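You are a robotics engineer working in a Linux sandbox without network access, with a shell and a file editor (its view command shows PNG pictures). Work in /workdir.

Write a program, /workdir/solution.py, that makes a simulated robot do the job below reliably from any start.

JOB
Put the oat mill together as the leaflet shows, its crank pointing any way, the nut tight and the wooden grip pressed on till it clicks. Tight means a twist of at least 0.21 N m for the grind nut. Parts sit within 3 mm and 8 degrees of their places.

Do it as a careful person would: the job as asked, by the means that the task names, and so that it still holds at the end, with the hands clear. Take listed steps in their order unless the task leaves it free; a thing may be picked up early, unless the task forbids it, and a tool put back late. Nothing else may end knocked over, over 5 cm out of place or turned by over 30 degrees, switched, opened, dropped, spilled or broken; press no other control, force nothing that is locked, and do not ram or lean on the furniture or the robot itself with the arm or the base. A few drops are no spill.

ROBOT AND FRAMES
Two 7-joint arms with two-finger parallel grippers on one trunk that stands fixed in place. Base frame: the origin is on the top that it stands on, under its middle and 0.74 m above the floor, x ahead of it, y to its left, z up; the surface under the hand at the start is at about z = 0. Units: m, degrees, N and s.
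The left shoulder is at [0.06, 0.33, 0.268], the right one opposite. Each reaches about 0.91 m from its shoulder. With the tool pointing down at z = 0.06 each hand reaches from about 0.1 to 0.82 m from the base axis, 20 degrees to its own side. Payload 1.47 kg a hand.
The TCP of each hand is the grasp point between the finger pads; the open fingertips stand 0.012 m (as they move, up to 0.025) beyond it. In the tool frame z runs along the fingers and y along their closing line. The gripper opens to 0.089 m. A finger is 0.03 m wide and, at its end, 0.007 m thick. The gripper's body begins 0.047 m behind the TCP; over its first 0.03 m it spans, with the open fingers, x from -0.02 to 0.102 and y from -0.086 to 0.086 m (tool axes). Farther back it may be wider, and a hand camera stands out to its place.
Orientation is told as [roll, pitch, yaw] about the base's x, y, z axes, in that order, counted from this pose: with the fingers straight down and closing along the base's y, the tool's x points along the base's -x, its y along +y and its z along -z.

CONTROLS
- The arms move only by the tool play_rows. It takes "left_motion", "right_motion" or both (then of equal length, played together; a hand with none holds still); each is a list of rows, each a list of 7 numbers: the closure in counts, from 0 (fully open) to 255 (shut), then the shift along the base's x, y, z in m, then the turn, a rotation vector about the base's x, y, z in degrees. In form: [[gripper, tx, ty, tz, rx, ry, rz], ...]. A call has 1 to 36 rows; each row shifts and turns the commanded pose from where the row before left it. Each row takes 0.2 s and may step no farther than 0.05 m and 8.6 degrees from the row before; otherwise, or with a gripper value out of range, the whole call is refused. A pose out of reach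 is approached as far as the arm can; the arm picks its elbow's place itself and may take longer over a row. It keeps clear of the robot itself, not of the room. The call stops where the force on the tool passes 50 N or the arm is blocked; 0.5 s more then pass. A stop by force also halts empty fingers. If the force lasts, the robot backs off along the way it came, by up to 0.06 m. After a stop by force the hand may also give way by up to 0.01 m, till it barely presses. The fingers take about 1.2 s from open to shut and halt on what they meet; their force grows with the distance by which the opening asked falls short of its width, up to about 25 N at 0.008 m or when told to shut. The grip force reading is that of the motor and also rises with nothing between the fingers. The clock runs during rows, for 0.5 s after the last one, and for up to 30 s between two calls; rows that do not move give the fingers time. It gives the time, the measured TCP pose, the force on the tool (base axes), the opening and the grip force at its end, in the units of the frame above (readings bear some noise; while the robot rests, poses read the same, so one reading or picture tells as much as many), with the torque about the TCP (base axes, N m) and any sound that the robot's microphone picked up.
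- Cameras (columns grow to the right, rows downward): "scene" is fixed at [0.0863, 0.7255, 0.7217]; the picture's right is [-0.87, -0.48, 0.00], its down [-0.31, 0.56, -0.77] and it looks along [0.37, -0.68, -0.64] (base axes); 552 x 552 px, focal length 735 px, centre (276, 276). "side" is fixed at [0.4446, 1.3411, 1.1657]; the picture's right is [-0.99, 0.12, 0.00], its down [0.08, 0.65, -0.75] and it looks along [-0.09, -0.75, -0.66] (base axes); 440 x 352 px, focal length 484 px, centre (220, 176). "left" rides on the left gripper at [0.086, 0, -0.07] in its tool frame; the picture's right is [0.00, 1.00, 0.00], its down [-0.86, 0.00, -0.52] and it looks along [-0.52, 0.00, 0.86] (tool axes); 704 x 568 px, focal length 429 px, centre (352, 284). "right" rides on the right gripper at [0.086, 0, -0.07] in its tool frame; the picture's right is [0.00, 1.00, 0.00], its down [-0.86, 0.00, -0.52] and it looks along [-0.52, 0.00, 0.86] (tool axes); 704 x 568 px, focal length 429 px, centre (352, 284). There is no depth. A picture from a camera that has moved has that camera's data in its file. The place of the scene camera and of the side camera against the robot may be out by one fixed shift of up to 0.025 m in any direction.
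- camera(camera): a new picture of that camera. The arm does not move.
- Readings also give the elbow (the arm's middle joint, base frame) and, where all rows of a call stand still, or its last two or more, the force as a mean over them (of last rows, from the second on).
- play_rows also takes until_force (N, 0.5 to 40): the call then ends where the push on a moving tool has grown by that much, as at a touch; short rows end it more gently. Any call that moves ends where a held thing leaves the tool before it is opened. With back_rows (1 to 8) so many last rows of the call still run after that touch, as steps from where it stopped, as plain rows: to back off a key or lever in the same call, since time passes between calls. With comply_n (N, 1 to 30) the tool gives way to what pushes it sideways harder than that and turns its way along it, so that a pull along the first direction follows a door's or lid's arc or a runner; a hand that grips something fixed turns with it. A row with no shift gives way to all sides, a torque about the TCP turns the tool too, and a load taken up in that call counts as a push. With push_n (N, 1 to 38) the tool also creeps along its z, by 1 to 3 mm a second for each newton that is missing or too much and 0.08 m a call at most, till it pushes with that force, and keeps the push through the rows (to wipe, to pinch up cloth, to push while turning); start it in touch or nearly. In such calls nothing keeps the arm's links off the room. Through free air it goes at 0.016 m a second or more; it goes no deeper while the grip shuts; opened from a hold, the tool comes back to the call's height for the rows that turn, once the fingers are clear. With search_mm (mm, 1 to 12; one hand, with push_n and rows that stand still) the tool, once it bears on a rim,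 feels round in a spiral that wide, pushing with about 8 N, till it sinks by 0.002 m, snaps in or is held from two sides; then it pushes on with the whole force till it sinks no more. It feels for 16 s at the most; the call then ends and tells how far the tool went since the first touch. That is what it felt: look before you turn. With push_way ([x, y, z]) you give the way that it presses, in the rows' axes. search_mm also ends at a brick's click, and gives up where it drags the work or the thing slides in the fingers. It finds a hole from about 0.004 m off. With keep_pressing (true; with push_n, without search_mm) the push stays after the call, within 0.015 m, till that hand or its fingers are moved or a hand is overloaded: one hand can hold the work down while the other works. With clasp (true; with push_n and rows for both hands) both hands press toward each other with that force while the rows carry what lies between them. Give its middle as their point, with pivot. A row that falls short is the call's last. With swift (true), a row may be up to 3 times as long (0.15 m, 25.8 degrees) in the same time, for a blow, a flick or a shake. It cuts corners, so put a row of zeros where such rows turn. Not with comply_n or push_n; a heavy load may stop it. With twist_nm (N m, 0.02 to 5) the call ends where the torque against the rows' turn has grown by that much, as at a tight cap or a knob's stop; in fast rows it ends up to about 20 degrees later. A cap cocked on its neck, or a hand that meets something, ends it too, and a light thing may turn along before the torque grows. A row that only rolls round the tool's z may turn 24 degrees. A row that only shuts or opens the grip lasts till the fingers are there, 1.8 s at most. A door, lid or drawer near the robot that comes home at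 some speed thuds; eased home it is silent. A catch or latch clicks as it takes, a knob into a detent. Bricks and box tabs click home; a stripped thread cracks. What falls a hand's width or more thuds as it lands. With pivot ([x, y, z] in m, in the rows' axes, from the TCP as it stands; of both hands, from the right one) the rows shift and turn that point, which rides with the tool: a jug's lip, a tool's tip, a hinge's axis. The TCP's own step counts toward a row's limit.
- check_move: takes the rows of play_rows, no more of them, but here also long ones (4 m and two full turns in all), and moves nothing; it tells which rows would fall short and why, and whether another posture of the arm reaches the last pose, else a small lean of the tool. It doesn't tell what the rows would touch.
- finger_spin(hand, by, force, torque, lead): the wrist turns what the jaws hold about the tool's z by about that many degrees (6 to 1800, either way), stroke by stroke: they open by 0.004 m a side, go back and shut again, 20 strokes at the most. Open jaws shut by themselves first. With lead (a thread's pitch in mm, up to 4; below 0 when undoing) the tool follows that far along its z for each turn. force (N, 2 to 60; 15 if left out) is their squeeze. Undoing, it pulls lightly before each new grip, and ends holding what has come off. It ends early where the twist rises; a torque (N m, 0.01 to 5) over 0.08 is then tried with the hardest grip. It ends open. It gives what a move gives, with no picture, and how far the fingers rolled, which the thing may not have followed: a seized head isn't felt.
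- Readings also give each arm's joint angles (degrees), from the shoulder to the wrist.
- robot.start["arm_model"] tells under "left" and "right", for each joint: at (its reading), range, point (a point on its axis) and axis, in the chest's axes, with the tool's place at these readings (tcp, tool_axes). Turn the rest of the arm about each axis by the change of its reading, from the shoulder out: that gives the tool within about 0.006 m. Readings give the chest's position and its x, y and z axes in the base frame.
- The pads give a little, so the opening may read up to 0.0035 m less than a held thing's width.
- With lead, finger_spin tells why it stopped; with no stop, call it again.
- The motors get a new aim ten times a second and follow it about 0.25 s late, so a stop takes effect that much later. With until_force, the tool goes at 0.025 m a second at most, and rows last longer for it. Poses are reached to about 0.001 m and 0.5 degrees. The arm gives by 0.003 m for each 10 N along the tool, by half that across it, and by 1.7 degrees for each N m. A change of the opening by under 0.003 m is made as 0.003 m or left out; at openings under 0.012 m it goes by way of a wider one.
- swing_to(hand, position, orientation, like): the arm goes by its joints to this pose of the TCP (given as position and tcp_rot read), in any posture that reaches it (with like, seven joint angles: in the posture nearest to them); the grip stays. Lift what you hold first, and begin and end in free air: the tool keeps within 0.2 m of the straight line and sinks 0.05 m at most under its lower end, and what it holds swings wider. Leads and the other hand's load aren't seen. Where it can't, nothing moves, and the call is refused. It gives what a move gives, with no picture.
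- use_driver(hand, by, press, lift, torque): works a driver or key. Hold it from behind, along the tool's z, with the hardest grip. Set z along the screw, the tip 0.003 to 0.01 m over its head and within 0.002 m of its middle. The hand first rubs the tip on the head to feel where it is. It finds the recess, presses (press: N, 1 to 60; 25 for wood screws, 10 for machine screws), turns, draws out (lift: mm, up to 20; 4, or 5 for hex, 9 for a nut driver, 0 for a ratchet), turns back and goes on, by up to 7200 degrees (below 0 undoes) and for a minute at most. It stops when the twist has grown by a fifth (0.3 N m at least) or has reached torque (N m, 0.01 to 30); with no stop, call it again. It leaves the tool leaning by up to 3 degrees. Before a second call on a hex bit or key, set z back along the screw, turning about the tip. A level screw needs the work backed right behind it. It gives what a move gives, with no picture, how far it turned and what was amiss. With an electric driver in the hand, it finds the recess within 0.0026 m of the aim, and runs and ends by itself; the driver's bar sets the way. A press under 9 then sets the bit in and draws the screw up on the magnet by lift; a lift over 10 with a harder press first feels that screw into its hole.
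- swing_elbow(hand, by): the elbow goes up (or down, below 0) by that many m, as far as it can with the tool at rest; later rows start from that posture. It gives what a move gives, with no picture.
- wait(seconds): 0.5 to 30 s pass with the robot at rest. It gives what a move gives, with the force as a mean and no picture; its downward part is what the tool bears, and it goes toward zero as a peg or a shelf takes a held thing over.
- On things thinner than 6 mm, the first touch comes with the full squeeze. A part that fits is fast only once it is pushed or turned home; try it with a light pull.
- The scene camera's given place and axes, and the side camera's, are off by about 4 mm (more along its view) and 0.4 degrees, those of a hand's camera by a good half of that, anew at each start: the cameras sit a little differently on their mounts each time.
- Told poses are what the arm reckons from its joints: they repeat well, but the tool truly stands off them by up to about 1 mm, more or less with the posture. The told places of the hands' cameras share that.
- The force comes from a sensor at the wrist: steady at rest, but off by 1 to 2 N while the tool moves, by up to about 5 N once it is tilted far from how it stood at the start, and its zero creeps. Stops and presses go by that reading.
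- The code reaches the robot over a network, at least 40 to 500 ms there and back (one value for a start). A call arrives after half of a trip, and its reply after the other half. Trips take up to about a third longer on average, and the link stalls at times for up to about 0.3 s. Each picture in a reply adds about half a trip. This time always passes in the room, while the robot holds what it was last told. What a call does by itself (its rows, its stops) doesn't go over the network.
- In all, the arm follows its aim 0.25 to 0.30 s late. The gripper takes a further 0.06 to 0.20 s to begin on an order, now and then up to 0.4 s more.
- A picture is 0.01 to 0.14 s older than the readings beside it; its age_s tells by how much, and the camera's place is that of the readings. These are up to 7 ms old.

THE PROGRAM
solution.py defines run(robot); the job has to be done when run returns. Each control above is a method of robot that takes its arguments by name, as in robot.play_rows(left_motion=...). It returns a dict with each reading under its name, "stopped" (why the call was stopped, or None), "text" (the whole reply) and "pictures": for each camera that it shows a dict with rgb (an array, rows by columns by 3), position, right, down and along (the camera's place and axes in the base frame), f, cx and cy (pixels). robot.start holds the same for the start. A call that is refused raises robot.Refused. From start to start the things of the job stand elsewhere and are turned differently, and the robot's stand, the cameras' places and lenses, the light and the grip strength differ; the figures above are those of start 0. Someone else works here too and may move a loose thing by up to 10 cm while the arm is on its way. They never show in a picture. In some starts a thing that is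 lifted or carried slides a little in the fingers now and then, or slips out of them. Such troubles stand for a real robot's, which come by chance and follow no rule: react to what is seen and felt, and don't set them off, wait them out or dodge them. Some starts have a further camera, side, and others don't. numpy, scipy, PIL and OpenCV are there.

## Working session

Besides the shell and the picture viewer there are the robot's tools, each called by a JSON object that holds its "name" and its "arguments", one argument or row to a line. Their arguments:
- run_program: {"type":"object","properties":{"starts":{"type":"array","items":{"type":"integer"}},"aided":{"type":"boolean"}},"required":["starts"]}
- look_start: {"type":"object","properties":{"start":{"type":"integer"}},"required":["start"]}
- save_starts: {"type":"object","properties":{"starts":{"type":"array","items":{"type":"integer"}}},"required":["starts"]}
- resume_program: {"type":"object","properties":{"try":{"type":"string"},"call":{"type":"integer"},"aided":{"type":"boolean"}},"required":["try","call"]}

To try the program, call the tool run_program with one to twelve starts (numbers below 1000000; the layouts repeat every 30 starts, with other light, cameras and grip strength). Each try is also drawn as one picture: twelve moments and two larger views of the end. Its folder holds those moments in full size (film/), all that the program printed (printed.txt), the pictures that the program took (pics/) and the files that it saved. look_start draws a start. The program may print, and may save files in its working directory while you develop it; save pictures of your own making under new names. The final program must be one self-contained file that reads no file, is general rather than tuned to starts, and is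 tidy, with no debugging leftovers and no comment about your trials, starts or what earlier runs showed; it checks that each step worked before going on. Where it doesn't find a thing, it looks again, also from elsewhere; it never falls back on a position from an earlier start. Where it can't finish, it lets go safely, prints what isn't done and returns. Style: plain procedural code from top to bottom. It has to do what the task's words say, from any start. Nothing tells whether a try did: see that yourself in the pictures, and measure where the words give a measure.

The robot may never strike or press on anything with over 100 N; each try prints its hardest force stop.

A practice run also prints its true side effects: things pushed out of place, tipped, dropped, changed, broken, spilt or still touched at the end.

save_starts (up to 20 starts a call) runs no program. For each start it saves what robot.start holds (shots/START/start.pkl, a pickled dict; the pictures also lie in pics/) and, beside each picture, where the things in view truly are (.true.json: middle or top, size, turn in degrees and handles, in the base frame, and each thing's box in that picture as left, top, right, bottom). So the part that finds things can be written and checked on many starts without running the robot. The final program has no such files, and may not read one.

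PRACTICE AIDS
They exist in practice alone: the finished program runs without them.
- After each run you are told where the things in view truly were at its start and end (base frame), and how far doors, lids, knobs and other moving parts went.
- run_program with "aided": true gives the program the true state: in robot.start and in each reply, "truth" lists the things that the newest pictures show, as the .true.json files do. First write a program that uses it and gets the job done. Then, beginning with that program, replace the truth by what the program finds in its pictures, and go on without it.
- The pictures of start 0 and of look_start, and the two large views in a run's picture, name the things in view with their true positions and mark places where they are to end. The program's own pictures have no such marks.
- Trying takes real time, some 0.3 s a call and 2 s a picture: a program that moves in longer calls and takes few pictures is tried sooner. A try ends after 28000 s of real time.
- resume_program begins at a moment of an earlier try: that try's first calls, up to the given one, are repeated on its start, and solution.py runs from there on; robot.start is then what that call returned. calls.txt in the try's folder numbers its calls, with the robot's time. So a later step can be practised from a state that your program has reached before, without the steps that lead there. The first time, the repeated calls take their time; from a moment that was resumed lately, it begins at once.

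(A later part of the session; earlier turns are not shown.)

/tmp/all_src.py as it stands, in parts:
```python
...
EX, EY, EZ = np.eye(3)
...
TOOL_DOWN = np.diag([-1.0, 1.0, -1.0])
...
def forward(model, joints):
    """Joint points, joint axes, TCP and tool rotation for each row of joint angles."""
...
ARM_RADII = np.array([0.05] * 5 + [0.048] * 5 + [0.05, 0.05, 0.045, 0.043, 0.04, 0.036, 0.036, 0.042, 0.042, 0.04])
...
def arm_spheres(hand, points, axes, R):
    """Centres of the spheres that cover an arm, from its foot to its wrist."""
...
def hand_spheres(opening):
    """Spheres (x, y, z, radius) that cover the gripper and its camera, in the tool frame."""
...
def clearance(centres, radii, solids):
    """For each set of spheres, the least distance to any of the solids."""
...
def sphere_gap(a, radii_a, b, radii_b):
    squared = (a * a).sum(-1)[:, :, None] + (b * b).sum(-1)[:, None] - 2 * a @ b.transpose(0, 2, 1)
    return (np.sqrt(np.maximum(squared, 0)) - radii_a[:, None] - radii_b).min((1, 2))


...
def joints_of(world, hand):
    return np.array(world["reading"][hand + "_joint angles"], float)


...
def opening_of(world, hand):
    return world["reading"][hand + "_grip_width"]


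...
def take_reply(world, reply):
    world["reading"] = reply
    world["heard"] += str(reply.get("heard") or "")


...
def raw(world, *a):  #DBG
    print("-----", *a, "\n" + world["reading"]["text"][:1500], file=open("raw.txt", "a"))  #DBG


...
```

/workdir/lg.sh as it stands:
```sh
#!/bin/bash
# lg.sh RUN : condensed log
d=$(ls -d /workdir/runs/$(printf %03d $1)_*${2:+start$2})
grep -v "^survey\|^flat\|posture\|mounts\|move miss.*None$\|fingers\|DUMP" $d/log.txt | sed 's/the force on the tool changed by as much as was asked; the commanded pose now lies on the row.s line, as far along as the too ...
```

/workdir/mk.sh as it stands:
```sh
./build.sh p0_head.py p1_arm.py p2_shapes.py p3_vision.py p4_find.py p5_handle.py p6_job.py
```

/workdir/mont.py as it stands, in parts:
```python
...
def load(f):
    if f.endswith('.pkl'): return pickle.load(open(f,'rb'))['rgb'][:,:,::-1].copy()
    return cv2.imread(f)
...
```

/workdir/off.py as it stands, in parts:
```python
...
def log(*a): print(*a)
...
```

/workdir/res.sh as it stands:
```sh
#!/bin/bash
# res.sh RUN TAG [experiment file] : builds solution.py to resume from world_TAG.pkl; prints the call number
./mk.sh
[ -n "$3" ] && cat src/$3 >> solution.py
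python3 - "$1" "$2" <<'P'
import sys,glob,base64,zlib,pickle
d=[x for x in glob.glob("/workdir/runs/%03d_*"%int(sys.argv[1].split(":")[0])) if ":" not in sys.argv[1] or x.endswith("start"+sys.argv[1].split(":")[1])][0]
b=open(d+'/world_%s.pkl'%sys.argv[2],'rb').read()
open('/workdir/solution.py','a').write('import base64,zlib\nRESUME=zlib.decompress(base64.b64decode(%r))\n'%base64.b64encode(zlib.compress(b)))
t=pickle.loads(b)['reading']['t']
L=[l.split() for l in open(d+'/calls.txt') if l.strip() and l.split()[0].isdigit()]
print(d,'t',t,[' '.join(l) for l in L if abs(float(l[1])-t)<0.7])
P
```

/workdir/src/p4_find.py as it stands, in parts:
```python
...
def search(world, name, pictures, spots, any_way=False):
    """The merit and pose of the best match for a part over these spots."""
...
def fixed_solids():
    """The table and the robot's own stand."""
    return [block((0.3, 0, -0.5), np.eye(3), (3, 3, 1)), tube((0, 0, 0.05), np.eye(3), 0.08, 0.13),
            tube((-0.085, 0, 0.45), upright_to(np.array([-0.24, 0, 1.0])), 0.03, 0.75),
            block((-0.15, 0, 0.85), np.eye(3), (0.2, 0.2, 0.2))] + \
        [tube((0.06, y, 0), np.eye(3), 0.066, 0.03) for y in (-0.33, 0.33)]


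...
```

```bash
cd /workdir && W=200 ./lg.sh 24 3 | sed -n '/===== collar/,$p' | head -70
```

```text
===== collar t 429.1
 picture 47 right t 439.6 cpu 91 06:10:31
 look at collar 0.95 [ 182.7 -326. 2.6] [ 0.13 -0.01 0.99] -0.4 moved 0.8 ERR [0.3 1. 2.1] tilt 7/0
 picture 48 right t 448.0 cpu 92 06:10:40
 look at collar 0.91 [ 183.9 -325.7 -0.1] [ 0. -0. 1.] -0.4 moved 2.8 ERR [ 0.9 1.3 -0.6] tilt 0/0
 grasp collar right (135, -15, True) direct True 3.44 of 264
 picture 49 right t 452.2 cpu 94 06:10:47
 look at collar 0.91 [ 184. -325.9 -0.2] [ 0. -0. 1.] -0.4 moved 0.2 ERR [ 1. 1.1 -0.7] tilt 0/0
 picture 50 right t 455.3 cpu 95 06:10:51
 look at collar 0.92 [ 184.1 -326.3 0. ] [ 0. -0. 1.] -0.4 moved 0.5 ERR [ 1.1 0.7 -0.5] tilt 0/0
 picture 51 right t 461.6 cpu 96 06:10:58
 at grasp None 0.89 [-0.2 0.3 0. ]
 closed 0.0 [-0.3 0.3 -0.1] hold [ 0.2904 0. 42.9912] was y 0.18934174745072196
 picture 52 right t 477.7 cpu 96 06:11:17
 picture 53 right t 480.9 cpu 96 06:11:21
 picture 54 right t 484.2 cpu 96 06:11:24
 mill [(0.82, array([-0.6, 0.5, -0. ])), (0.72, array([-0.6, 0.5, -0. ]))]
 on shaft [(0.12, 144.0), (0.07, 164.5)]
find again collar right 0.86 (array([ 0.184, -0.326, 0. ]), array([0., 0., 1.])) ERR [ 0.6 1.1 -0.5] tilt 0/0
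 grasp collar right (300, 15, True) direct True 3.05 of 312
swing refused it found no way there; nothing moved [ 64.4965 -48.4188 -57.2749 162.0409 150.4236 -56.3215 97.7526]
 push collar [ 0.2053 -0.3634 0.0306] [ 0.1903 -0.3375 0.0306] 3.86693516591433
 picture 55 right t 521.7 cpu 102 06:12:13
 picture 56 right t 524.6 cpu 102 06:12:16
 picture 57 right t 527.9 cpu 102 06:12:20
 mill [(0.82, array([-0.2, 0.2, -0. ])), (0.72, array([-0.2, 0.2, -0. ]))]
 on shaft [(0.1, 144.0), (0.1, 146.2)]
find again collar right 0.84 (array([ 0.178, -0.318, -0. ]), array([0., 0., 1.])) ERR [ 0.2 0.2 -0.5] tilt 0/0
 grasp collar right (315, 15, True) direct True 3.05 of 312
swing refused it found no way there; nothing moved [ 69.8273 -45.2535 -57.8329 161.4469 152.0604 -56.505 86.2969]
 push collar [ 0.1999 -0.3553 0.0306] [ 0.1849 -0.3293 0.0306] 4.0283791745631
 picture 58 right t 566.3 cpu 108 06:13:05
 picture 59 right t 569.1 cpu 108 06:13:09
 picture 60 right t 572.5 cpu 108 06:13:13
 mill [(0.82, array([ 0.1, 0.1, -0. ])), (0.72, array([ 0.1, 0.1, -0. ]))]
 on shaft [(0.09, 144.0), (0.1, 145.5)]
find again collar right 0.86 (array([ 0.173, -0.308, -0. ]), array([ 0., -0., 1.])) ERR [0.2 0.6 0.5] tilt 0/0
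 grasp collar right (315, 15, True) direct True 3.05 of 312
swing refused it found no way there; nothing moved [ 72.7771 -47.3841 -56.3895 162.7044 151.6227 -56.7275 91.2295]
 push collar [ 0.1732 -0.2578 0.0305] [ 0.1732 -0.2878 0.0305] 4.304184634134221
 picture 61 right t 612.8 cpu 113 06:14:03
 picture 62 right t 615.8 cpu 113 06:14:06
 picture 63 right t 619.2 cpu 114 06:14:10
 mill [(0.82, array([ 0.1, -0.1, -0. ])), (0.72, array([ 0.1, -0.1, -0. ]))]
 on shaft [(0.12, 144.0), (0.12, 145.3)]
find again collar right 0.85 (array([ 0.174, -0.311, -0. ]), array([0., 0., 1.])) ERR [ 0.8 0.4 -0.5] tilt 0/0
 grasp collar right (315, 15, True) direct True 3.06 of 312
swing refused it found no way there; nothing moved [ 71.9029 -47.0145 -56.5617 162.5481 151.7379 -56.7072 90.1988]
 push collar [ 0.1738 -0.26 0.0305] [ 0.1738 -0.29 0.0305] 4.287358042583533
 picture 64 right t 659.8 cpu 120 06:15:05
 picture 65 right t 662.7 cpu 120 06:15:08
 picture 66 right t 666.2 cpu 120 06:15:12
 mill [(0.83, array([-0.1, 0.1, -0. ])), (0.73, array([-0.1, 0.1, -0. ]))]
 on shaft [(0.1, 144.0), (0.1, 145.2)]
find again collar right 0.85 (array([ 0.173, -0.315, -0. ]), array([0., 0., 1.])) ERR [ 0.3 0.4 -0.5] tilt 0/0
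 grasp collar right (315, 15, True) direct True 3.06 of 312
swing refused it found no way there; nothing moved [ 70.1122 -46.4279 -56.5675 162.4862 152.0616 -56.7252 88.1043]
swing refused it found no way there; nothing moved [ 17.5616 24.6044 53.6312 148.6432 147.5932 -63.1994 12.8326]
swing refused it found no way there; nothing moved [ 17.5616 24.6044 53.6312 148.6432 147.5932 -63.1994 12.8326]
 push collar [ 0.1817 -0.2859 0.0305] [ 0.1895 -0.3149 0.0305] 3.607621413633873
 picture 67 right t 728.0 cpu 127 06:16:27
 picture 68 right t 730.9 cpu 127 06:16:31
 picture 69 right t 734.4 cpu 127 06:16:36
 mill [(0.83, array([ 0.5, -0.1, 0. ])), (0.73, array([ 0.5, -0.1, 0. ]))]
 on shaft [(0.09, 144.0), (0.09, 145.7)]
find again collar right 0.84 (array([ 0.171, -0.327, -0. ]), array([0., 0., 1.])) ERR [ 1. 1. -0.5] tilt 0/0
 grasp collar right (315, -15, True) direct True 3.43 of 312
swing refused it found no way there; nothing moved [ 64.3248 -44.4121 -56.4674 162.2861 153.1424 -56.6881 -98.5821]
 push collar [ 0.1794 -0.3558 0.0305] [ 0.1872 -0.3268 0.0305] 3.676264619795453
 picture 70 right t 772.6 cpu 133 06:17:26
```

```bash
cd /workdir && cat > t_a.py <<'E'
exec(open('off.py').read())
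import re
def parts(w,hand,q):
    m=w['model'][hand]; points,axes,tcp,R=forward(m,q); links=arm_spheres(hand,points,axes,R)
    b=hand_spheres(0.05); b=b[b[:,3]>0.01]; H=b[:,:3]@R.transpose(0,2,1)+tcp[:,None]
    return dict(tcp=tcp[0].round(3),z=R[0][:,2].round(2),hand_upper=sphere_gap(H,b[:,3],links[:,:9],ARM_RADII[:9])[0].round(3),wrist_upper=sphere_gap(links[:,14:],ARM_RADII[14:],links[:,:9],ARM_RADII[:9])[0].round(3),hand_fore=sphere_gap(H,b[:,3],links[:,9:14],ARM_RADII[9:14])[0].round(3),fixed=clearance(links[:,5:],ARM_RADII[5:],fixed_solids())[0].round(3))
for s,n,hand in ((0,29,'left'),(1,55,'right'),(2,53,'right'),(3,54,'right')):
    w=pickle.load(open('runs/024_start%d/world_mishap%d.pkl'%(s,1),'rb'))
    q0=joints_of(w,hand); print(s,'start',q0,parts(w,hand,q0))
    seen=[]
    L=open('runs/024_start%d/log.txt'%s).read().split('\n')
    for i,l in enumerate(L):
        if l.startswith('swing refused'):
            q=np.array(re.search(r'\[(.*)\]',l)[1].split(),float)
            if all(np.abs(q-o).max()>5 for o in seen):
                seen.append(q); print('  ',q.round(),parts(w,hand,q)); print('       ',L[i-1][:100])
print(w['model']['right']['range'])
E
python3 t_a.py | sed 's/np.float64//g; s/array//g'; grep -h -i "refus\|swing" runs/024_start2/calls.txt | tail -5
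```

```text
0 start [ 87.6 -35.8 -62.2 138.6 107.4 -21.8  95.1] {'tcp': ([0.52 , 0.24 , 0.229]), 'z': ([ 0.65, -0.37, -0.66]), 'hand_upper': (0.277), 'wrist_upper': (0.166), 'hand_fore': (0.165), 'fixed': (1.0)}
   [ 89. -20. -51. 128.  62.   7. 101.] {'tcp': ([0.545, 0.024, 0.382]), 'z': ([ 0.53, -0.73, -0.44]), 'hand_upper': (0.387), 'wrist_upper': (0.188), 'hand_fore': (0.189), 'fixed': (1.0)}
          posture left 0.87 0.0 [ 91.  16. -30. 106. -24.  66. 108.] path 1
   [ 87. -29. -45. 146.  54.  -1. 103.] {'tcp': ([0.47 , 0.035, 0.306]), 'z': ([ 0.46, -0.71, -0.53]), 'hand_upper': (0.312), 'wrist_upper': (0.15), 'hand_fore': (0.184), 'fixed': (1.0)}
          posture left 0.73 0.02 [ 85. -16. -11. 160. -54.  40. 118.] path 1
1 start [ 83.1 -31.5 -34.2 154.3  97.5 -15.3 -97.7] {'tcp': ([ 0.401, -0.092,  0.22 ]), 'z': ([ 0.5 ,  0.55, -0.66]), 'hand_upper': (0.221), 'wrist_upper': (0.109), 'hand_fore': (0.172), 'fixed': (1.0)}
   [ 85. -24. -31. 145.  44.  23. -99.] {'tcp': ([0.31 , 0.073, 0.281]), 'z': ([-0.01,  0.74, -0.67]), 'hand_upper': (0.302), 'wrist_upper': (0.153), 'hand_fore': (0.195), 'fixed': (0.247)}
          posture right 0.62 0.0 [  87.  -18.  -28.  136.   -9.   60. -100.] path 1
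   [ 75. -17. -32. 149.  47.  12. -89.] {'tcp': ([ 0.404, -0.011,  0.209]), 'z': ([ 0.25,  0.61, -0.75]), 'hand_upper': (0.289), 'wrist_upper': (0.141), 'hand_fore': (0.192), 'fixed': (1.0)}
          posture right 0.72 0.27 [ 67.  -3. -31. 145.  -3.  39. -81.] path 1
2 start [ 68.5 -23.1 -43.4 145.7 100.8 -11.3 105.2] {'tcp': ([ 0.505, -0.225,  0.22 ]), 'z': ([ 0.67,  0.33, -0.67]), 'hand_upper': (0.262), 'wrist_upper': (0.146), 'hand_fore': (0.176), 'fixed': (1.0)}
   [ 69. -22. -31. 143.  46.  24. 104.] {'tcp': ([ 0.416, -0.003,  0.281]), 'z': ([ 0.18,  0.72, -0.67]), 'hand_upper': (0.312), 'wrist_upper': (0.159), 'hand_fore': (0.196), 'fixed': (1.0)}
          posture right 0.62 0.0 [ 69. -20. -18. 139.  -7.  60. 101.] path 1
   [ 54. -17. -32. 149.  47.  13. 109.] {'tcp': ([ 0.494, -0.152,  0.206]), 'z': ([ 0.43,  0.49, -0.76]), 'hand_upper': (0.287), 'wrist_upper': (0.142), 'hand_fore': (0.193), 'fixed': (1.0)}
          posture right 0.51 0.04 [ 39. -11. -21. 152.  -6.  38. 113.] path 1
   [ 61. -19. -39. 148.  64.   5. 109.] {'tcp': ([ 0.514, -0.168,  0.227]), 'z': ([ 0.55,  0.5 , -0.67]), 'hand_upper': (0.289), 'wrist_upper': (0.143), 'hand_fore': (0.189), 'fixed': (1.0)}
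          posture right 0.51 0.04 [ 47. -11. -29. 152.  -9.  39. 116.] path 1
3 start [ 62.4 -51.8 -27.3 154.5 158.2 -75.  -84.3] {'tcp': ([ 0.183, -0.326,  0.22 ]), 'z': ([-0.,  0., -1.]), 'hand_upper': (0.025), 'wrist_upper': (0.106), 'hand_fore': (0.074), 'fixed': (1.0)}
   [ 64. -48. -57. 162. 150. -56.  98.] {'tcp': ([ 0.182, -0.324,  0.115]), 'z': ([-0.13,  0.22, -0.97]), 'hand_upper': (0.027), 'wrist_upper': (0.068), 'hand_fore': (0.111), 'fixed': (1.0)}
         grasp collar right (300, 15, True) direct True 3.05 of 312
   [ 70. -45. -58. 161. 152. -57.  86.] {'tcp': ([ 0.176, -0.316,  0.115]), 'z': ([-0.18,  0.18, -0.97]), 'hand_upper': (0.022), 'wrist_upper': (0.07), 'hand_fore': (0.111), 'fixed': (1.0)}
         grasp collar right (315, 15, True) direct True 3.05 of 312
   [ 18.  25.  54. 149. 148. -63.  13.] {'tcp': ([ 0.173, -0.264,  0.09 ]), 'z': ([-0.  , -0.64, -0.77]), 'hand_upper': (0.052), 'wrist_upper': (0.099), 'hand_fore': (0.101), 'fixed': (0.076)}
          posture right 5.45 4.3 [ 18.  25.  54. 149. 148. -63.  13.] path 1
   [ 64. -44. -56. 162. 153. -57. -99.] {'tcp': ([ 0.169, -0.325,  0.115]), 'z': ([-0.18,  0.18, -0.97]), 'hand_upper': (0.028), 'wrist_upper': (0.065), 'hand_fore': (0.111), 'fixed': (1.0)}
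         grasp collar right (315, -15, True) direct True 3.43 of 312
[[-175.  175.]
 [-116.  118.]
 [-175.  175.]
 [  -3.  181.]
 [-175.  175.]
 [ -95.  178.]
 [-175.  175.]]
220 436.9 s swing_to
231 459.2 s swing_to
251 498.6 s swing_to
252 500.6 s swing_to
253 502.5 s swing_to
```

```bash
cd /workdir && cat > t_a.py <<'E'
import re,glob,numpy as np
np.set_printoptions(suppress=True,linewidth=200)
for d in sorted(glob.glob('runs/0[12]*')):
    try: R=open(d+'/raw.txt').read().split('----- ')
    except: continue
    prev=None
    for r in R[1:]:
        q={h:np.array(re.search(h+r'_joint angles: \[(.*?)\]',r)[1].split(','),float) for h in ('left','right') if re.search(h+r'_joint angles: \[(.*?)\]',r)}
        if len(q)<2: continue
        t=re.search(r't: ([\d.]+)',r)[1]
        if prev and r.startswith('swing'):
            for h in q:
                if q[h][5]*prev[h][5]<0 or (min(q[h][5],prev[h][5])<25 and np.abs(q[h]-prev[h]).max()>3 and '024' in d): print(d[5:],t,h,prev[h].round(),'->',q[h].round(), 'X'*int(q[h][5]*prev[h][5]<0))
        prev=q
E
python3 t_a.py | head -90; grep -h -A14 -m1 "^----- swing" runs/024_start1/raw.txt | cut -c1-200
```

```text
018_start7 955.7 right [ -6.  -4.  -8. 148. -27.  22.  67.] -> [ -1.   8. -14. 148. -37. -11.  50.] X
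018_start7 981.6 right [ 14.   2.   4. 153. -55.  -5.  14.] -> [ 44. -15.  -2. 152.  -1.  43.  14.] X
024_start0 237.8 left [ 43. -40. -20. 142.  21.  58.  44.] -> [ 60. -34. -32. 146.  64.  24. -15.] 
024_start0 240.0 left [ 60. -34. -32. 146.  64.  24. -15.] -> [ 75. -30. -43. 152. 101. -10. -66.] X
024_start0 242.5 left [ 75. -30. -43. 152. 101. -10. -66.] -> [  92.  -25.  -56.  154.  150.  -45. -129.] 
024_start0 246.2 left [  92.  -25.  -56.  154.  150.  -45. -129.] -> [ 92. -25. -56. 154. 150. -44. -40.] 
024_start0 249.3 left [ 92. -25. -56. 154. 150. -44. -40.] -> [ 93. -25. -56. 154. 150. -45.  51.] 
024_start0 255.1 left [ 93. -25. -56. 154. 150. -45.  51.] -> [ 84. -55. -71. 153. 147. -53.  94.] 
024_start0 278.1 left [ 88. -55. -73. 151. 147. -53.  94.] -> [ 88. -36. -62. 139. 107. -22.  95.] 
024_start0 330.9 left [ 58.  -6. -55. 147. 114.  18.  90.] -> [ 53. -17. -43. 142.  67.  46. 103.] 
024_start1 453.3 right [ 42. -12.   7. 134.  59.  45.  46.] -> [ 62. -23. -16. 149. 107.  -1.  71.] X
024_start1 455.2 right [ 62. -23. -16. 149. 107.  -1.  71.] -> [ 77. -32. -36. 164. 154. -46.  96.] 
024_start1 460.5 right [ 77. -32. -36. 164. 154. -46.  95.] -> [ 78. -33. -27. 157. 160. -39.  49.] 
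024_start1 462.6 right [ 78. -33. -27. 157. 160. -39.  49.] -> [ 79. -33. -28. 157. 160. -39.  -9.] 
024_start1 464.8 right [ 79. -33. -28. 157. 160. -39.  -9.] -> [ 81. -34. -29. 158. 158. -40. -66.] 
024_start1 466.6 right [ 81. -34. -29. 158. 158. -40. -66.] -> [  80.  -34.  -38.  165.  152.  -47. -102.] 
024_start1 473.4 right [  80.  -34.  -38.  165.  152.  -47. -102.] -> [ 79. -38. -36. 163. 152. -52. -98.] 
024_start1 498.8 right [ 80. -38. -37. 163. 152. -52. -98.] -> [ 83. -31. -34. 154.  97. -15. -97.] 
024_start1 542.8 right [116. -41. -81. 168.  34. -37. -56.] -> [ 98. -36. -56. 154.  25. -20.   2.] 
024_start1 544.6 right [ 98. -36. -56. 154.  25. -20.   2.] -> [ 74. -35. -38. 146.  20.  18.  23.] X
024_start1 546.3 right [ 74. -35. -38. 146.  20.  18.  23.] -> [ 51. -35. -21. 139.  14.  56.  45.] 
024_start2 102.4 left [ 54.  -6.  10. 129. -35.  48.  85.] -> [ 42.  -8.  -3. 132. -52.   8.  62.] 
024_start2 104.1 left [ 42.  -8.  -3. 132. -52.   8.  62.] -> [ 30.  -6.  -6. 135. -84.   8.  61.] 
024_start2 105.6 left [ 30.  -6.  -6. 135. -84.   8.  61.] -> [  22.   -5.  -13.  138. -114.    8.   60.] 
024_start2 107.1 left [  22.   -5.  -13.  138. -114.    8.   60.] -> [  22.    0.  -11.  141. -127.  -20.   50.] X
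024_start2 108.6 left [  22.    0.  -11.  141. -127.  -20.   50.] -> [  33.    5.  -21.  146. -137.  -48.   38.] 
024_start2 127.7 left [  33.    5.  -20.  145. -138.  -48.   38.] -> [  43.   11.  -16.  113. -140.  -56.   79.] 
024_start2 156.0 left [  48.   20.  -16.   98. -139.  -59.   88.] -> [  45.   -3.  -15.  111. -102.   -7.   95.] 
024_start2 158.0 left [  45.   -3.  -15.  111. -102.   -7.   95.] -> [ 49. -26. -20. 124. -68.  45. 105.] X
024_start2 435.0 right [ 60. -18. -26. 138.  48.  25.  88.] -> [ 67. -23. -43. 144.  99. -12. 100.] X
024_start2 436.9 right [ 67. -23. -43. 144.  99. -12. 100.] -> [ 68. -26. -55. 151. 151. -48. 111.] 
024_start2 459.2 right [ 71. -26. -58. 150. 151. -48. 111.] -> [ 69. -23. -44. 146. 101. -11. 105.] 
024_start2 498.6 right [ 31.  -4. -23. 148. 128.  16.  74.] -> [ 29. -16. -18. 143.  77.  42.  87.] 
024_start3 444.1 right [  47.  -37.  -56.  164.   20.   42. -140.] -> [  50.  -37.  -49.  166.   64.   12. -136.] 
024_start3 446.1 right [  50.  -37.  -49.  166.   64.   12. -136.] -> [  53.  -37.  -42.  168.  106.  -17. -130.] X
024_start3 448.0 right [  53.  -37.  -42.  168.  106.  -17. -130.] -> [  56.  -36.  -35.  169.  152.  -46. -127.] 
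024_start3 452.2 right [  56.  -36.  -35.  169.  152.  -46. -127.] -> [ 69. -44. -60. 160. 152. -57. -97.] 
024_start3 473.4 right [ 62. -52. -27. 154. 158. -75. -84.] -> [ 59. -50. -27. 149. 104. -25. -75.] 
024_start3 475.6 right [ 59. -50. -27. 149. 104. -25. -75.] -> [ 55. -49. -27. 144.  50.  26. -66.] X
024_start3 492.6 right [ 40. -46. -22. 144.  19.  54. 103.] -> [ 49. -48. -35. 150.  61.  16. 103.] 
024_start3 494.6 right [ 49. -48. -35. 150.  61.  16. 103.] -> [ 54. -46. -44. 156. 109. -18.  98.] X
024_start3 498.3 right [ 54. -46. -44. 156. 109. -18.  98.] -> [ 68. -42. -79. 154. 148. -54.  80.] 
024_start3 516.0 right [ 55. -49. -48. 148. 165. -74.  85.] -> [ 55. -49. -43. 145. 123. -37.  51.] 
024_start3 517.9 right [ 55. -49. -43. 145. 123. -37.  51.] -> [ 54. -50. -37. 145.  79.   1.  20.] X
024_start3 519.8 right [ 54. -50. -37. 145.  79.   1.  20.] -> [ 53. -52. -31. 143.  36.  38. -12.] 
024_start3 536.1 right [ 41. -45. -22. 144.  19.  54. 100.] -> [ 49. -45. -33. 150.  66.  18.  94.] 
024_start3 538.4 right [ 49. -45. -33. 150.  66.  18.  94.] -> [ 59. -45. -45. 156. 108. -19.  91.] X
024_start3 542.7 right [ 59. -45. -45. 156. 108. -19.  91.] -> [ 67. -42. -77. 155. 150. -53.  80.] 
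024_start3 560.5 right [ 55. -50. -46. 149. 166. -74.  86.] -> [ 54. -50. -41. 146. 124. -36.  52.] 
024_start3 562.4 right [ 54. -50. -41. 146. 124. -36.  52.] -> [ 53. -50. -36. 145.  80.   2.  20.] X
024_start3 564.4 right [ 53. -50. -36. 145.  80.   2.  20.] -> [ 53. -51. -30. 143.  37.  38. -12.] 
024_start3 581.1 right [ 42. -46. -22. 144.  19.  54. 102.] -> [ 50. -46. -32. 150.  66.  19.  97.] 
024_start3 583.0 right [ 50. -46. -32. 150.  66.  19.  97.] -> [ 61. -46. -44. 156. 109. -19.  94.] X
024_start3 586.6 right [ 61. -46. -44. 156. 109. -19.  94.] -> [ 42. -20.  -6. 154. 121. -35.  68.] 
024_start3 588.4 right [ 42. -20.  -6. 154. 121. -35.  68.] -> [ 26.   6.  29. 152. 131. -52.  46.] 
024_start3 590.2 right [ 26.   6.  29. 152. 131. -52.  46.] -> [ 11.  31.  63. 148. 143. -67.  20.] 
024_start3 608.7 right [ 24. -11.  34. 147. 165. -77. -26.] -> [ 20. -23.  24. 145. 116. -25. -41.] 
024_start3 610.8 right [ 20. -23.  24. 145. 116. -25. -41.] -> [ 20. -34.  10. 143.  64.  25. -52.] X
024_start3 627.5 right [ 27. -46. -13. 145.  25.  50.  93.] -> [ 41. -46. -27. 151.  68.  15.  92.] 
024_start3 629.5 right [ 41. -46. -27. 151.  68.  15.  92.] -> [ 56. -46. -41. 156. 112. -20.  89.] X
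024_start3 633.5 right [ 56. -46. -41. 156. 112. -20.  89.] -> [ 39. -20.  -5. 154. 123. -36.  65.] 
024_start3 635.3 right [ 39. -20.  -5. 154. 123. -36.  65.] -> [ 25.   6.  28. 152. 132. -52.  44.] 
024_start3 637.0 right [ 25.   6.  28. 152. 132. -52.  44.] -> [ 10.  31.  64. 149. 143. -67.  20.] 
024_start3 655.7 right [ 24. -11.  34. 147. 165. -77. -27.] -> [ 22. -23.  21. 145. 115. -26. -40.] 
024_start3 657.8 right [ 22. -23.  21. 145. 115. -26. -40.] -> [ 20. -34.   9. 143.  64.  25. -53.] X
024_start3 674.7 right [ 27. -46. -13. 145.  25.  50.  93.] -> [ 40. -45. -27. 151.  68.  16.  91.] 
024_start3 676.6 right [ 40. -45. -27. 151.  68.  16.  91.] -> [ 54. -45. -42. 156. 112. -20.  88.] X
024_start3 680.5 right [ 54. -45. -42. 156. 112. -20.  88.] -> [ 40. -22.  -8. 154. 125. -34.  62.] 
024_start3 682.2 right [ 40. -22.  -8. 154. 125. -34.  62.] -> [ 34.   1.  18. 151. 136. -49.  38.] 
024_start3 685.4 right [ 34.   1.  18. 151. 136. -49.  38.] -> [ 21. -14.  17. 148.  84.  -4.  57.] 
024_start3 687.5 right [ 21. -14.  17. 148.  84.  -4.  57.] -> [ 10. -30.  13. 144.  38.  40.  70.] X
024_start3 743.0 right [ 11. -47.  -6. 147.  49.  37.  20.] -> [ 38. -46. -31. 156.  98. -10. -36.] X
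024_start3 747.1 right [ 38. -46. -31. 156.  98. -10. -36.] -> [ 73. -44. -71. 150. 125. -38.   3.] 
024_start3 748.9 right [ 73. -44. -71. 150. 125. -38.   3.] -> [ 109.  -41. -111.  142.  154.  -67.   42.] 
024_start3 766.7 right [ 91. -32. -82. 138. 170. -83.  40.] -> [ 85. -36. -70. 137. 125. -44.  14.] 
024_start3 768.7 right [ 85. -36. -70. 137. 125. -44.  14.] -> [ 76. -39. -58. 136.  81.  -1. -11.] 
024_start3 770.6 right [ 76. -39. -58. 136.  81.  -1. -11.] -> [ 69. -42. -46. 135.  37.  39. -38.] X
024_start3 787.6 right [ 45. -47. -24. 144.  17.  55. 103.] -> [ 51. -46. -33. 150.  65.  20.  97.] 
024_start3 789.5 right [ 51. -46. -33. 150.  65.  20.  97.] -> [ 60. -46. -44. 157. 110. -18.  92.] X
024_start3 794.2 right [ 60. -46. -44. 157. 110. -18.  92.] -> [ 93. -40. -81. 149. 134. -41.  61.] 
024_start3 795.9 right [ 93. -40. -81. 149. 134. -41.  61.] -> [ 124.  -37. -116.  142.  155.  -66.   35.] 
024_start3 813.7 right [101. -24. -84. 138. 172. -83.  30.] -> [ 87. -27. -69. 136. 123. -37.  54.] 
024_start3 815.7 right [ 87. -27. -69. 136. 123. -37.  54.] -> [ 74. -31. -54. 134.  74.   9.  79.] X
024_start3 817.8 right [ 74. -31. -54. 134.  74.   9.  79.] -> [ 60. -35. -38. 132.  23.  54. 104.] 
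----- swing [ 0.2  0.2 -0.4 -0.3 -1.6  4. ] 
t: 2.3
left_position: [0.3406, 0.1994, 0.3265]
left_tcp_rot: [-0.1, 18.0, 80.2]
left_force: [-0.1, 0.0, 0.2]
left_torque: [0.03, -0.03, 0.01]
left_grip_width: 0.0888
left_grip_force: 0.0
left_joint angles: [51.8, -42.5, -28.3, 135.1, -1.8, 77.5, -70.4]
left_elbow: [-0.022, 0.474, 0.5151]
right_position: [0.4189, -0.1972, 0.2675]
right_tcp_rot: [0.0, 0.0, 0.0]
right_force: [0.0, 0.0, 0.0]
right_torque: [-0.01, 0.0, 0.0]
right_grip_width: 0.0888
```

```bash
cd /workdir && cat > src/x_swing.py <<'E'


def experiment(robot, world):
    hand = "left"; model = world["model"][hand]
    def sw(q, like=True, dz=0.0, tag=""):
        q = np.array(q, float); _, _, tcp, R = forward(model, q)
        angles = Rotation.from_matrix(R[0] @ TOOL_DOWN).as_euler("xyz", degrees=True)
        try:
            kw = {"like": q.tolist()} if like else {}
            take_reply(world, robot.swing_to(hand=hand, position=(tcp[0] + EZ * dz).tolist(), orientation=angles.tolist(), **kw))
            print(tag, "OK ", q.round(), "->", joints_of(world, hand).round(), tcp[0].round(3), R[0][:, 2].round(2), opening_of(world, hand), world["reading"]["t"]); return True
        except robot.Refused as r:
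            print(tag, "REF", q.round(), tcp[0].round(3), R[0][:, 2].round(2), r); return False
    q0 = joints_of(world, hand); mid = np.array([89.3, -19.5, -51.4, 128, 61.5, 6.7, 101.3]); goal = np.array([91., 16, -30, 106, -24, 66, 108])
    def back():
        sw(q0, tag="   back")
    for s in (0.15, 0.3, 0.5, 0.75, 1.0):
        sw(q0 + (mid - q0) * s, tag="part %.2f" % s) and back()
    sw(mid, like=False, tag="nolike") and back()
    for s in (0.5, 0.66, 0.8, 1.0):
        sw(q0 + (goal - q0) * s, tag="goal %.2f" % s) and back()
    for j, d in ((4, -45), (4, 30), (5, 15), (5, 30), (5, 50), (1, 16), (3, -15)):
        sw(q0 + np.eye(7)[j] * d, tag="joint %d %d" % (j + 1, d)) and back()
    for s in np.linspace(0.1, 1, 10):
        sw(q0 + (goal - q0) * s, tag="steps %.2f" % s)
E
./res.sh 24:0 mishap1 x_swing.py
```

```text
/workdir/runs/024_start0 t 280.3 ['119 280.3 s play_rows', '120 280.8 s camera']
```

{"name": "resume_program", "arguments": {
  "try": "runs/024_start0",
  "call": 119
}}

```text
start 0: the program ran to its end; ended at 336 s after 37 calls; force stops 0; side effects: mill runner is still touched; picture: runs/025_start0/film.png
truly, at the start (base frame, m): mill stand middle [0.413, -0.018, 0.085], turned -164.0 degrees; flour pan middle [0.452, 0.319, 0.023], turned -166.0 degrees; grey bed stone middle [0.312, 0.207, 0.019], turned -100.0 degrees; square drive sleeve middle [0.468, -0.345, 0.044], turned -90.0 degrees; beige runner stone middle [0.244, 0.258, 0.016], turned -24.0 degrees; copper hopper middle [0.404, -0.252, 0.026], turned 166.0 degrees; black crank middle [0.468, -0.224, 0.033], turned -90.0 degrees; white collar middle [0.31, -0.204, 0.015], turned 120.0 degrees; grind nut middle [0.264, -0.322, 0.011],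 turned 150.0 degrees; wooden grip middle [0.494, -0.117, 0.013], turned 76.0 degrees; parts board middle [0.393, 0.263, 0.005], turned -100.0 degrees; oat mill leaflet middle [0.643, 0.0, 0.133], turned -90.0 degrees; parts board middle [0.393, -0.275, 0.013], turned -90.0 degrees; teal washcloth middle [0.355, -0.48, 0.023], its own corners [[0.35, -0.489, 0.003], [0.463, -0.502, 0.005], [0.404, -0.533, 0.036], [0.226, -0.507, 0.003]], 26% lying open
truly, at the end (base frame, m): mill stand middle [0.413, -0.018, 0.085], turned -164.0 degrees; flour pan middle [0.413, -0.018, 0.031], turned 118.0 degrees; grey bed stone middle [0.414, -0.017, 0.065], turned -145.0 degrees; square drive sleeve middle [0.413, -0.018, 0.108], turned -41.0 degrees; beige runner stone middle [0.394, -0.074, 0.191], turned 137.0 degrees; copper hopper middle [0.404, -0.252, 0.026], turned 166.0 degrees; black crank middle [0.468, -0.224, 0.033], turned -90.0 degrees; white collar middle [0.31, -0.204, 0.015], turned 120.0 degrees; grind nut middle [0.263, -0.322, 0.011], turned 150.0 degrees; wooden grip middle [0.494, -0.117, 0.013], turned 76.0 degrees; parts board middle [0.393, -0.275, 0.013], turned -90.0 degrees; oat mill leaflet middle [0.643, 0.0, 0.133], turned -90.0 degrees; teal washcloth middle [0.355, -0.48, 0.023], its own corners [[0.35, -0.489, 0.003], [0.463, -0.502, 0.005], [0.404, -0.533, 0.036], [0.226, -0.507, 0.003]], 26% lying open; parts board middle [0.393, 0.263, 0.005], turned -100.0 degrees
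0.75 -0.32] 0.0547 306.5
   back OK  [ 88. -36. -62. 139. 107. -22.  95.] -> [ 87. -35. -62. 138. 110. -21.  93.] [0.52  0.24  0.229] [ 0.65 -0.37 -0.66] 0.0547 308.2
joint 6 50 OK  [ 88. -36. -62. 139. 107.  28.  95.] -> [ 85. -34. -61. 139. 108.  30.  96.] [0.506 0.065 0.358] [ 0.44 -0.9  -0.04] 0.0547 310.4
   back OK  [ 88. -36. -62. 139. 107. -22.  95.] -> [ 87. -35. -62. 138. 110. -21.  93.] [0.52  0.24  0.229] [ 0.65 -0.37 -0.66] 0.0547 312.7
joint 2 16 OK  [ 88. -20. -62. 139. 107. -22.  95.] -> [ 87. -19. -62. 138. 109. -22.  94.] [0.519 0.255 0.2  ] [ 0.64 -0.17 -0.75] 0.0547 314.2
   back OK  [ 88. -36. -62. 139. 107. -22.  95.] -> [ 87. -35. -62. 138. 110. -21.  92.] [0.52  0.24  0.229] [ 0.65 -0.37 -0.66] 0.0547 315.7
joint 4 -15 OK  [ 88. -36. -62. 124. 107. -22.  95.] -> [ 87. -35. -62. 123. 110. -21.  92.] [0.596 0.276 0.343] [ 0.81 -0.34 -0.48] 0.0547 317.6
   back OK  [ 88. -36. -62. 139. 107. -22.  95.] -> [ 87. -35. -62. 138. 111. -21.  92.] [0.52  0.24  0.229] [ 0.65 -0.37 -0.66] 0.0547 319.1
steps 0.10 OK  [ 88. -31. -59. 135.  94. -13.  96.] -> [ 87. -30. -59. 135.  96. -12.  95.] [0.559 0.191 0.289] [ 0.71 -0.47 -0.53] 0.0547 320.7
steps 0.20 OK  [ 88. -25. -56. 132.  81.  -4.  98.] -> [ 88. -25. -55. 132.  83.  -4.  96.] [0.571 0.124 0.341] [ 0.68 -0.59 -0.44] 0.0547 322.9
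steps 0.30 OK  [ 89. -20. -53. 129.  68.   5.  99.] -> [ 85. -19. -50. 128.  71.   6.  97.] [0.557 0.05  0.373] [ 0.57 -0.7  -0.43] 0.0547 324.5
steps 0.40 OK  [ 89. -15. -49. 126.  55.  13. 100.] -> [ 90. -16. -50. 126.  55.  13. 100.] [ 0.524 -0.02   0.38 ] [ 0.43 -0.76 -0.49] 0.0547 325.9
steps 0.50 OK  [ 89. -10. -46. 122.  42.  22. 102.] -> [ 92. -10. -48. 122.  40.  22. 103.] [ 0.481 -0.076  0.364] [ 0.29 -0.73 -0.62] 0.0547 327.4
steps 0.60 OK  [ 90.  -5. -43. 119.  29.  31. 103.] -> [ 91.  -5. -44. 119.  29.  31. 103.] [ 0.438 -0.111  0.33 ] [ 0.19 -0.62 -0.76] 0.0547 329.7
steps 0.70 OK  [ 90.   0. -40. 116.  15.  40. 104.] -> [ 91.   0. -41. 116.  16.  40. 104.] [ 0.402 -0.124  0.288] [ 0.14 -0.43 -0.89] 0.0547 331.2
steps 0.80 OK  [ 90.   6. -36. 113.   2.  48. 105.] -> [ 93.   6. -39. 113.   2.  48. 106.] [ 0.38  -0.119  0.249] [ 0.17 -0.19 -0.97] 0.0547 332.7
steps 0.90 OK  [ 91.  11. -33. 109. -11.  57. 107.] -> [ 89.  11. -31. 109. -12.  57. 107.] [ 0.374 -0.102  0.22 ] [ 0.26  0.07 -0.96] 0.0547 334.2
steps 1.00 OK  [ 91.  16. -30. 106. -24.  66. 108.] -> [ 92.  16. -31. 106. -24.  66. 108.] [ 0.38  -0.084  0.209] [ 0.41  0.29 -0.87] 0.0547 335.8
```

```bash
cd /workdir && ./mk.sh; grep -v "   back" runs/025_start0/printed.txt | head -22
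```

```text
part 0.15 OK  [ 88. -33. -61. 137. 101. -18.  96.] -> [ 88. -33. -61. 136. 103. -18.  94.] [0.543 0.218 0.26 ] [ 0.69 -0.41 -0.59] 0.0547 280.6
part 0.30 OK  [ 88. -31. -59. 135.  94. -13.  97.] -> [ 88. -30. -59. 135.  97. -13.  94.] [0.559 0.19  0.29 ] [ 0.71 -0.47 -0.53] 0.0547 283.6
part 0.50 OK  [ 88. -28. -57. 133.  84.  -8.  98.] -> [ 88. -28. -57. 133.  84.  -7.  99.] [0.57  0.147 0.327] [ 0.7  -0.55 -0.46] 0.0547 287.0
part 0.75 REF [ 89. -24. -54. 131.  73.  -0. 100.] [0.566 0.086 0.363] [ 0.63 -0.65 -0.42] it found no way there; nothing moved
part 1.00 REF [ 89. -20. -51. 128.  62.   7. 101.] [0.546 0.024 0.383] [ 0.53 -0.73 -0.44] it found no way there; nothing moved
nolike REF [ 89. -20. -51. 128.  62.   7. 101.] [0.546 0.024 0.383] [ 0.53 -0.73 -0.44] it found no way there; nothing moved
goal 0.50 REF [ 89. -10. -46. 122.  42.  22. 102.] [ 0.481 -0.076  0.364] [ 0.29 -0.73 -0.62] it found no way there; nothing moved
goal 0.66 REF [ 90.  -2. -41. 117.  21.  36. 104.] [ 0.415 -0.121  0.305] [ 0.15 -0.51 -0.84] it found no way there; nothing moved
goal 0.80 REF [ 90.   6. -36. 113.   2.  48. 105.] [ 0.38  -0.119  0.249] [ 0.17 -0.19 -0.97] it found no way there; nothing moved
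goal 1.00 REF [ 91.  16. -30. 106. -24.  66. 108.] [ 0.38  -0.084  0.209] [ 0.41  0.29 -0.87] it found no way there; nothing moved
joint 5 -45 OK  [ 88. -36. -62. 139.  62. -22.  95.] -> [ 87. -35. -62. 139.  62. -21.  96.] [0.597 0.248 0.326] [ 0.83 -0.35 -0.44] 0.0547 295.1
joint 5 30 OK  [ 88. -36. -62. 139. 137. -22.  95.] -> [ 88. -36. -62. 138. 138. -22.  95.] [0.454 0.198 0.2  ] [ 0.5  -0.47 -0.73] 0.0547 299.1
joint 6 15 OK  [ 88. -36. -62. 139. 107.  -7.  95.] -> [ 88. -36. -62. 138. 108.  -7.  94.] [0.529 0.179 0.255] [ 0.63 -0.58 -0.51] 0.0547 303.2
joint 6 30 OK  [ 88. -36. -62. 139. 107.   8.  95.] -> [ 89. -37. -63. 138. 109.   7.  93.] [0.526 0.123 0.293] [ 0.58 -0.75 -0.32] 0.0547 306.5
joint 6 50 OK  [ 88. -36. -62. 139. 107.  28.  95.] -> [ 85. -34. -61. 139. 108.  30.  96.] [0.506 0.065 0.358] [ 0.44 -0.9  -0.04] 0.0547 310.4
joint 2 16 OK  [ 88. -20. -62. 139. 107. -22.  95.] -> [ 87. -19. -62. 138. 109. -22.  94.] [0.519 0.255 0.2  ] [ 0.64 -0.17 -0.75] 0.0547 314.2
joint 4 -15 OK  [ 88. -36. -62. 124. 107. -22.  95.] -> [ 87. -35. -62. 123. 110. -21.  92.] [0.596 0.276 0.343] [ 0.81 -0.34 -0.48] 0.0547 317.6
steps 0.10 OK  [ 88. -31. -59. 135.  94. -13.  96.] -> [ 87. -30. -59. 135.  96. -12.  95.] [0.559 0.191 0.289] [ 0.71 -0.47 -0.53] 0.0547 320.7
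steps 0.20 OK  [ 88. -25. -56. 132.  81.  -4.  98.] -> [ 88. -25. -55. 132.  83.  -4.  96.] [0.571 0.124 0.341] [ 0.68 -0.59 -0.44] 0.0547 322.9
steps 0.30 OK  [ 89. -20. -53. 129.  68.   5.  99.] -> [ 85. -19. -50. 128.  71.   6.  97.] [0.557 0.05  0.373] [ 0.57 -0.7  -0.43] 0.0547 324.5
steps 0.40 OK  [ 89. -15. -49. 126.  55.  13. 100.] -> [ 90. -16. -50. 126.  55.  13. 100.] [ 0.524 -0.02   0.38 ] [ 0.43 -0.76 -0.49] 0.0547 325.9
steps 0.50 OK  [ 89. -10. -46. 122.  42.  22. 102.] -> [ 92. -10. -48. 122.  40.  22. 103.] [ 0.481 -0.076  0.364] [ 0.29 -0.73 -0.62] 0.0547 327.4
```

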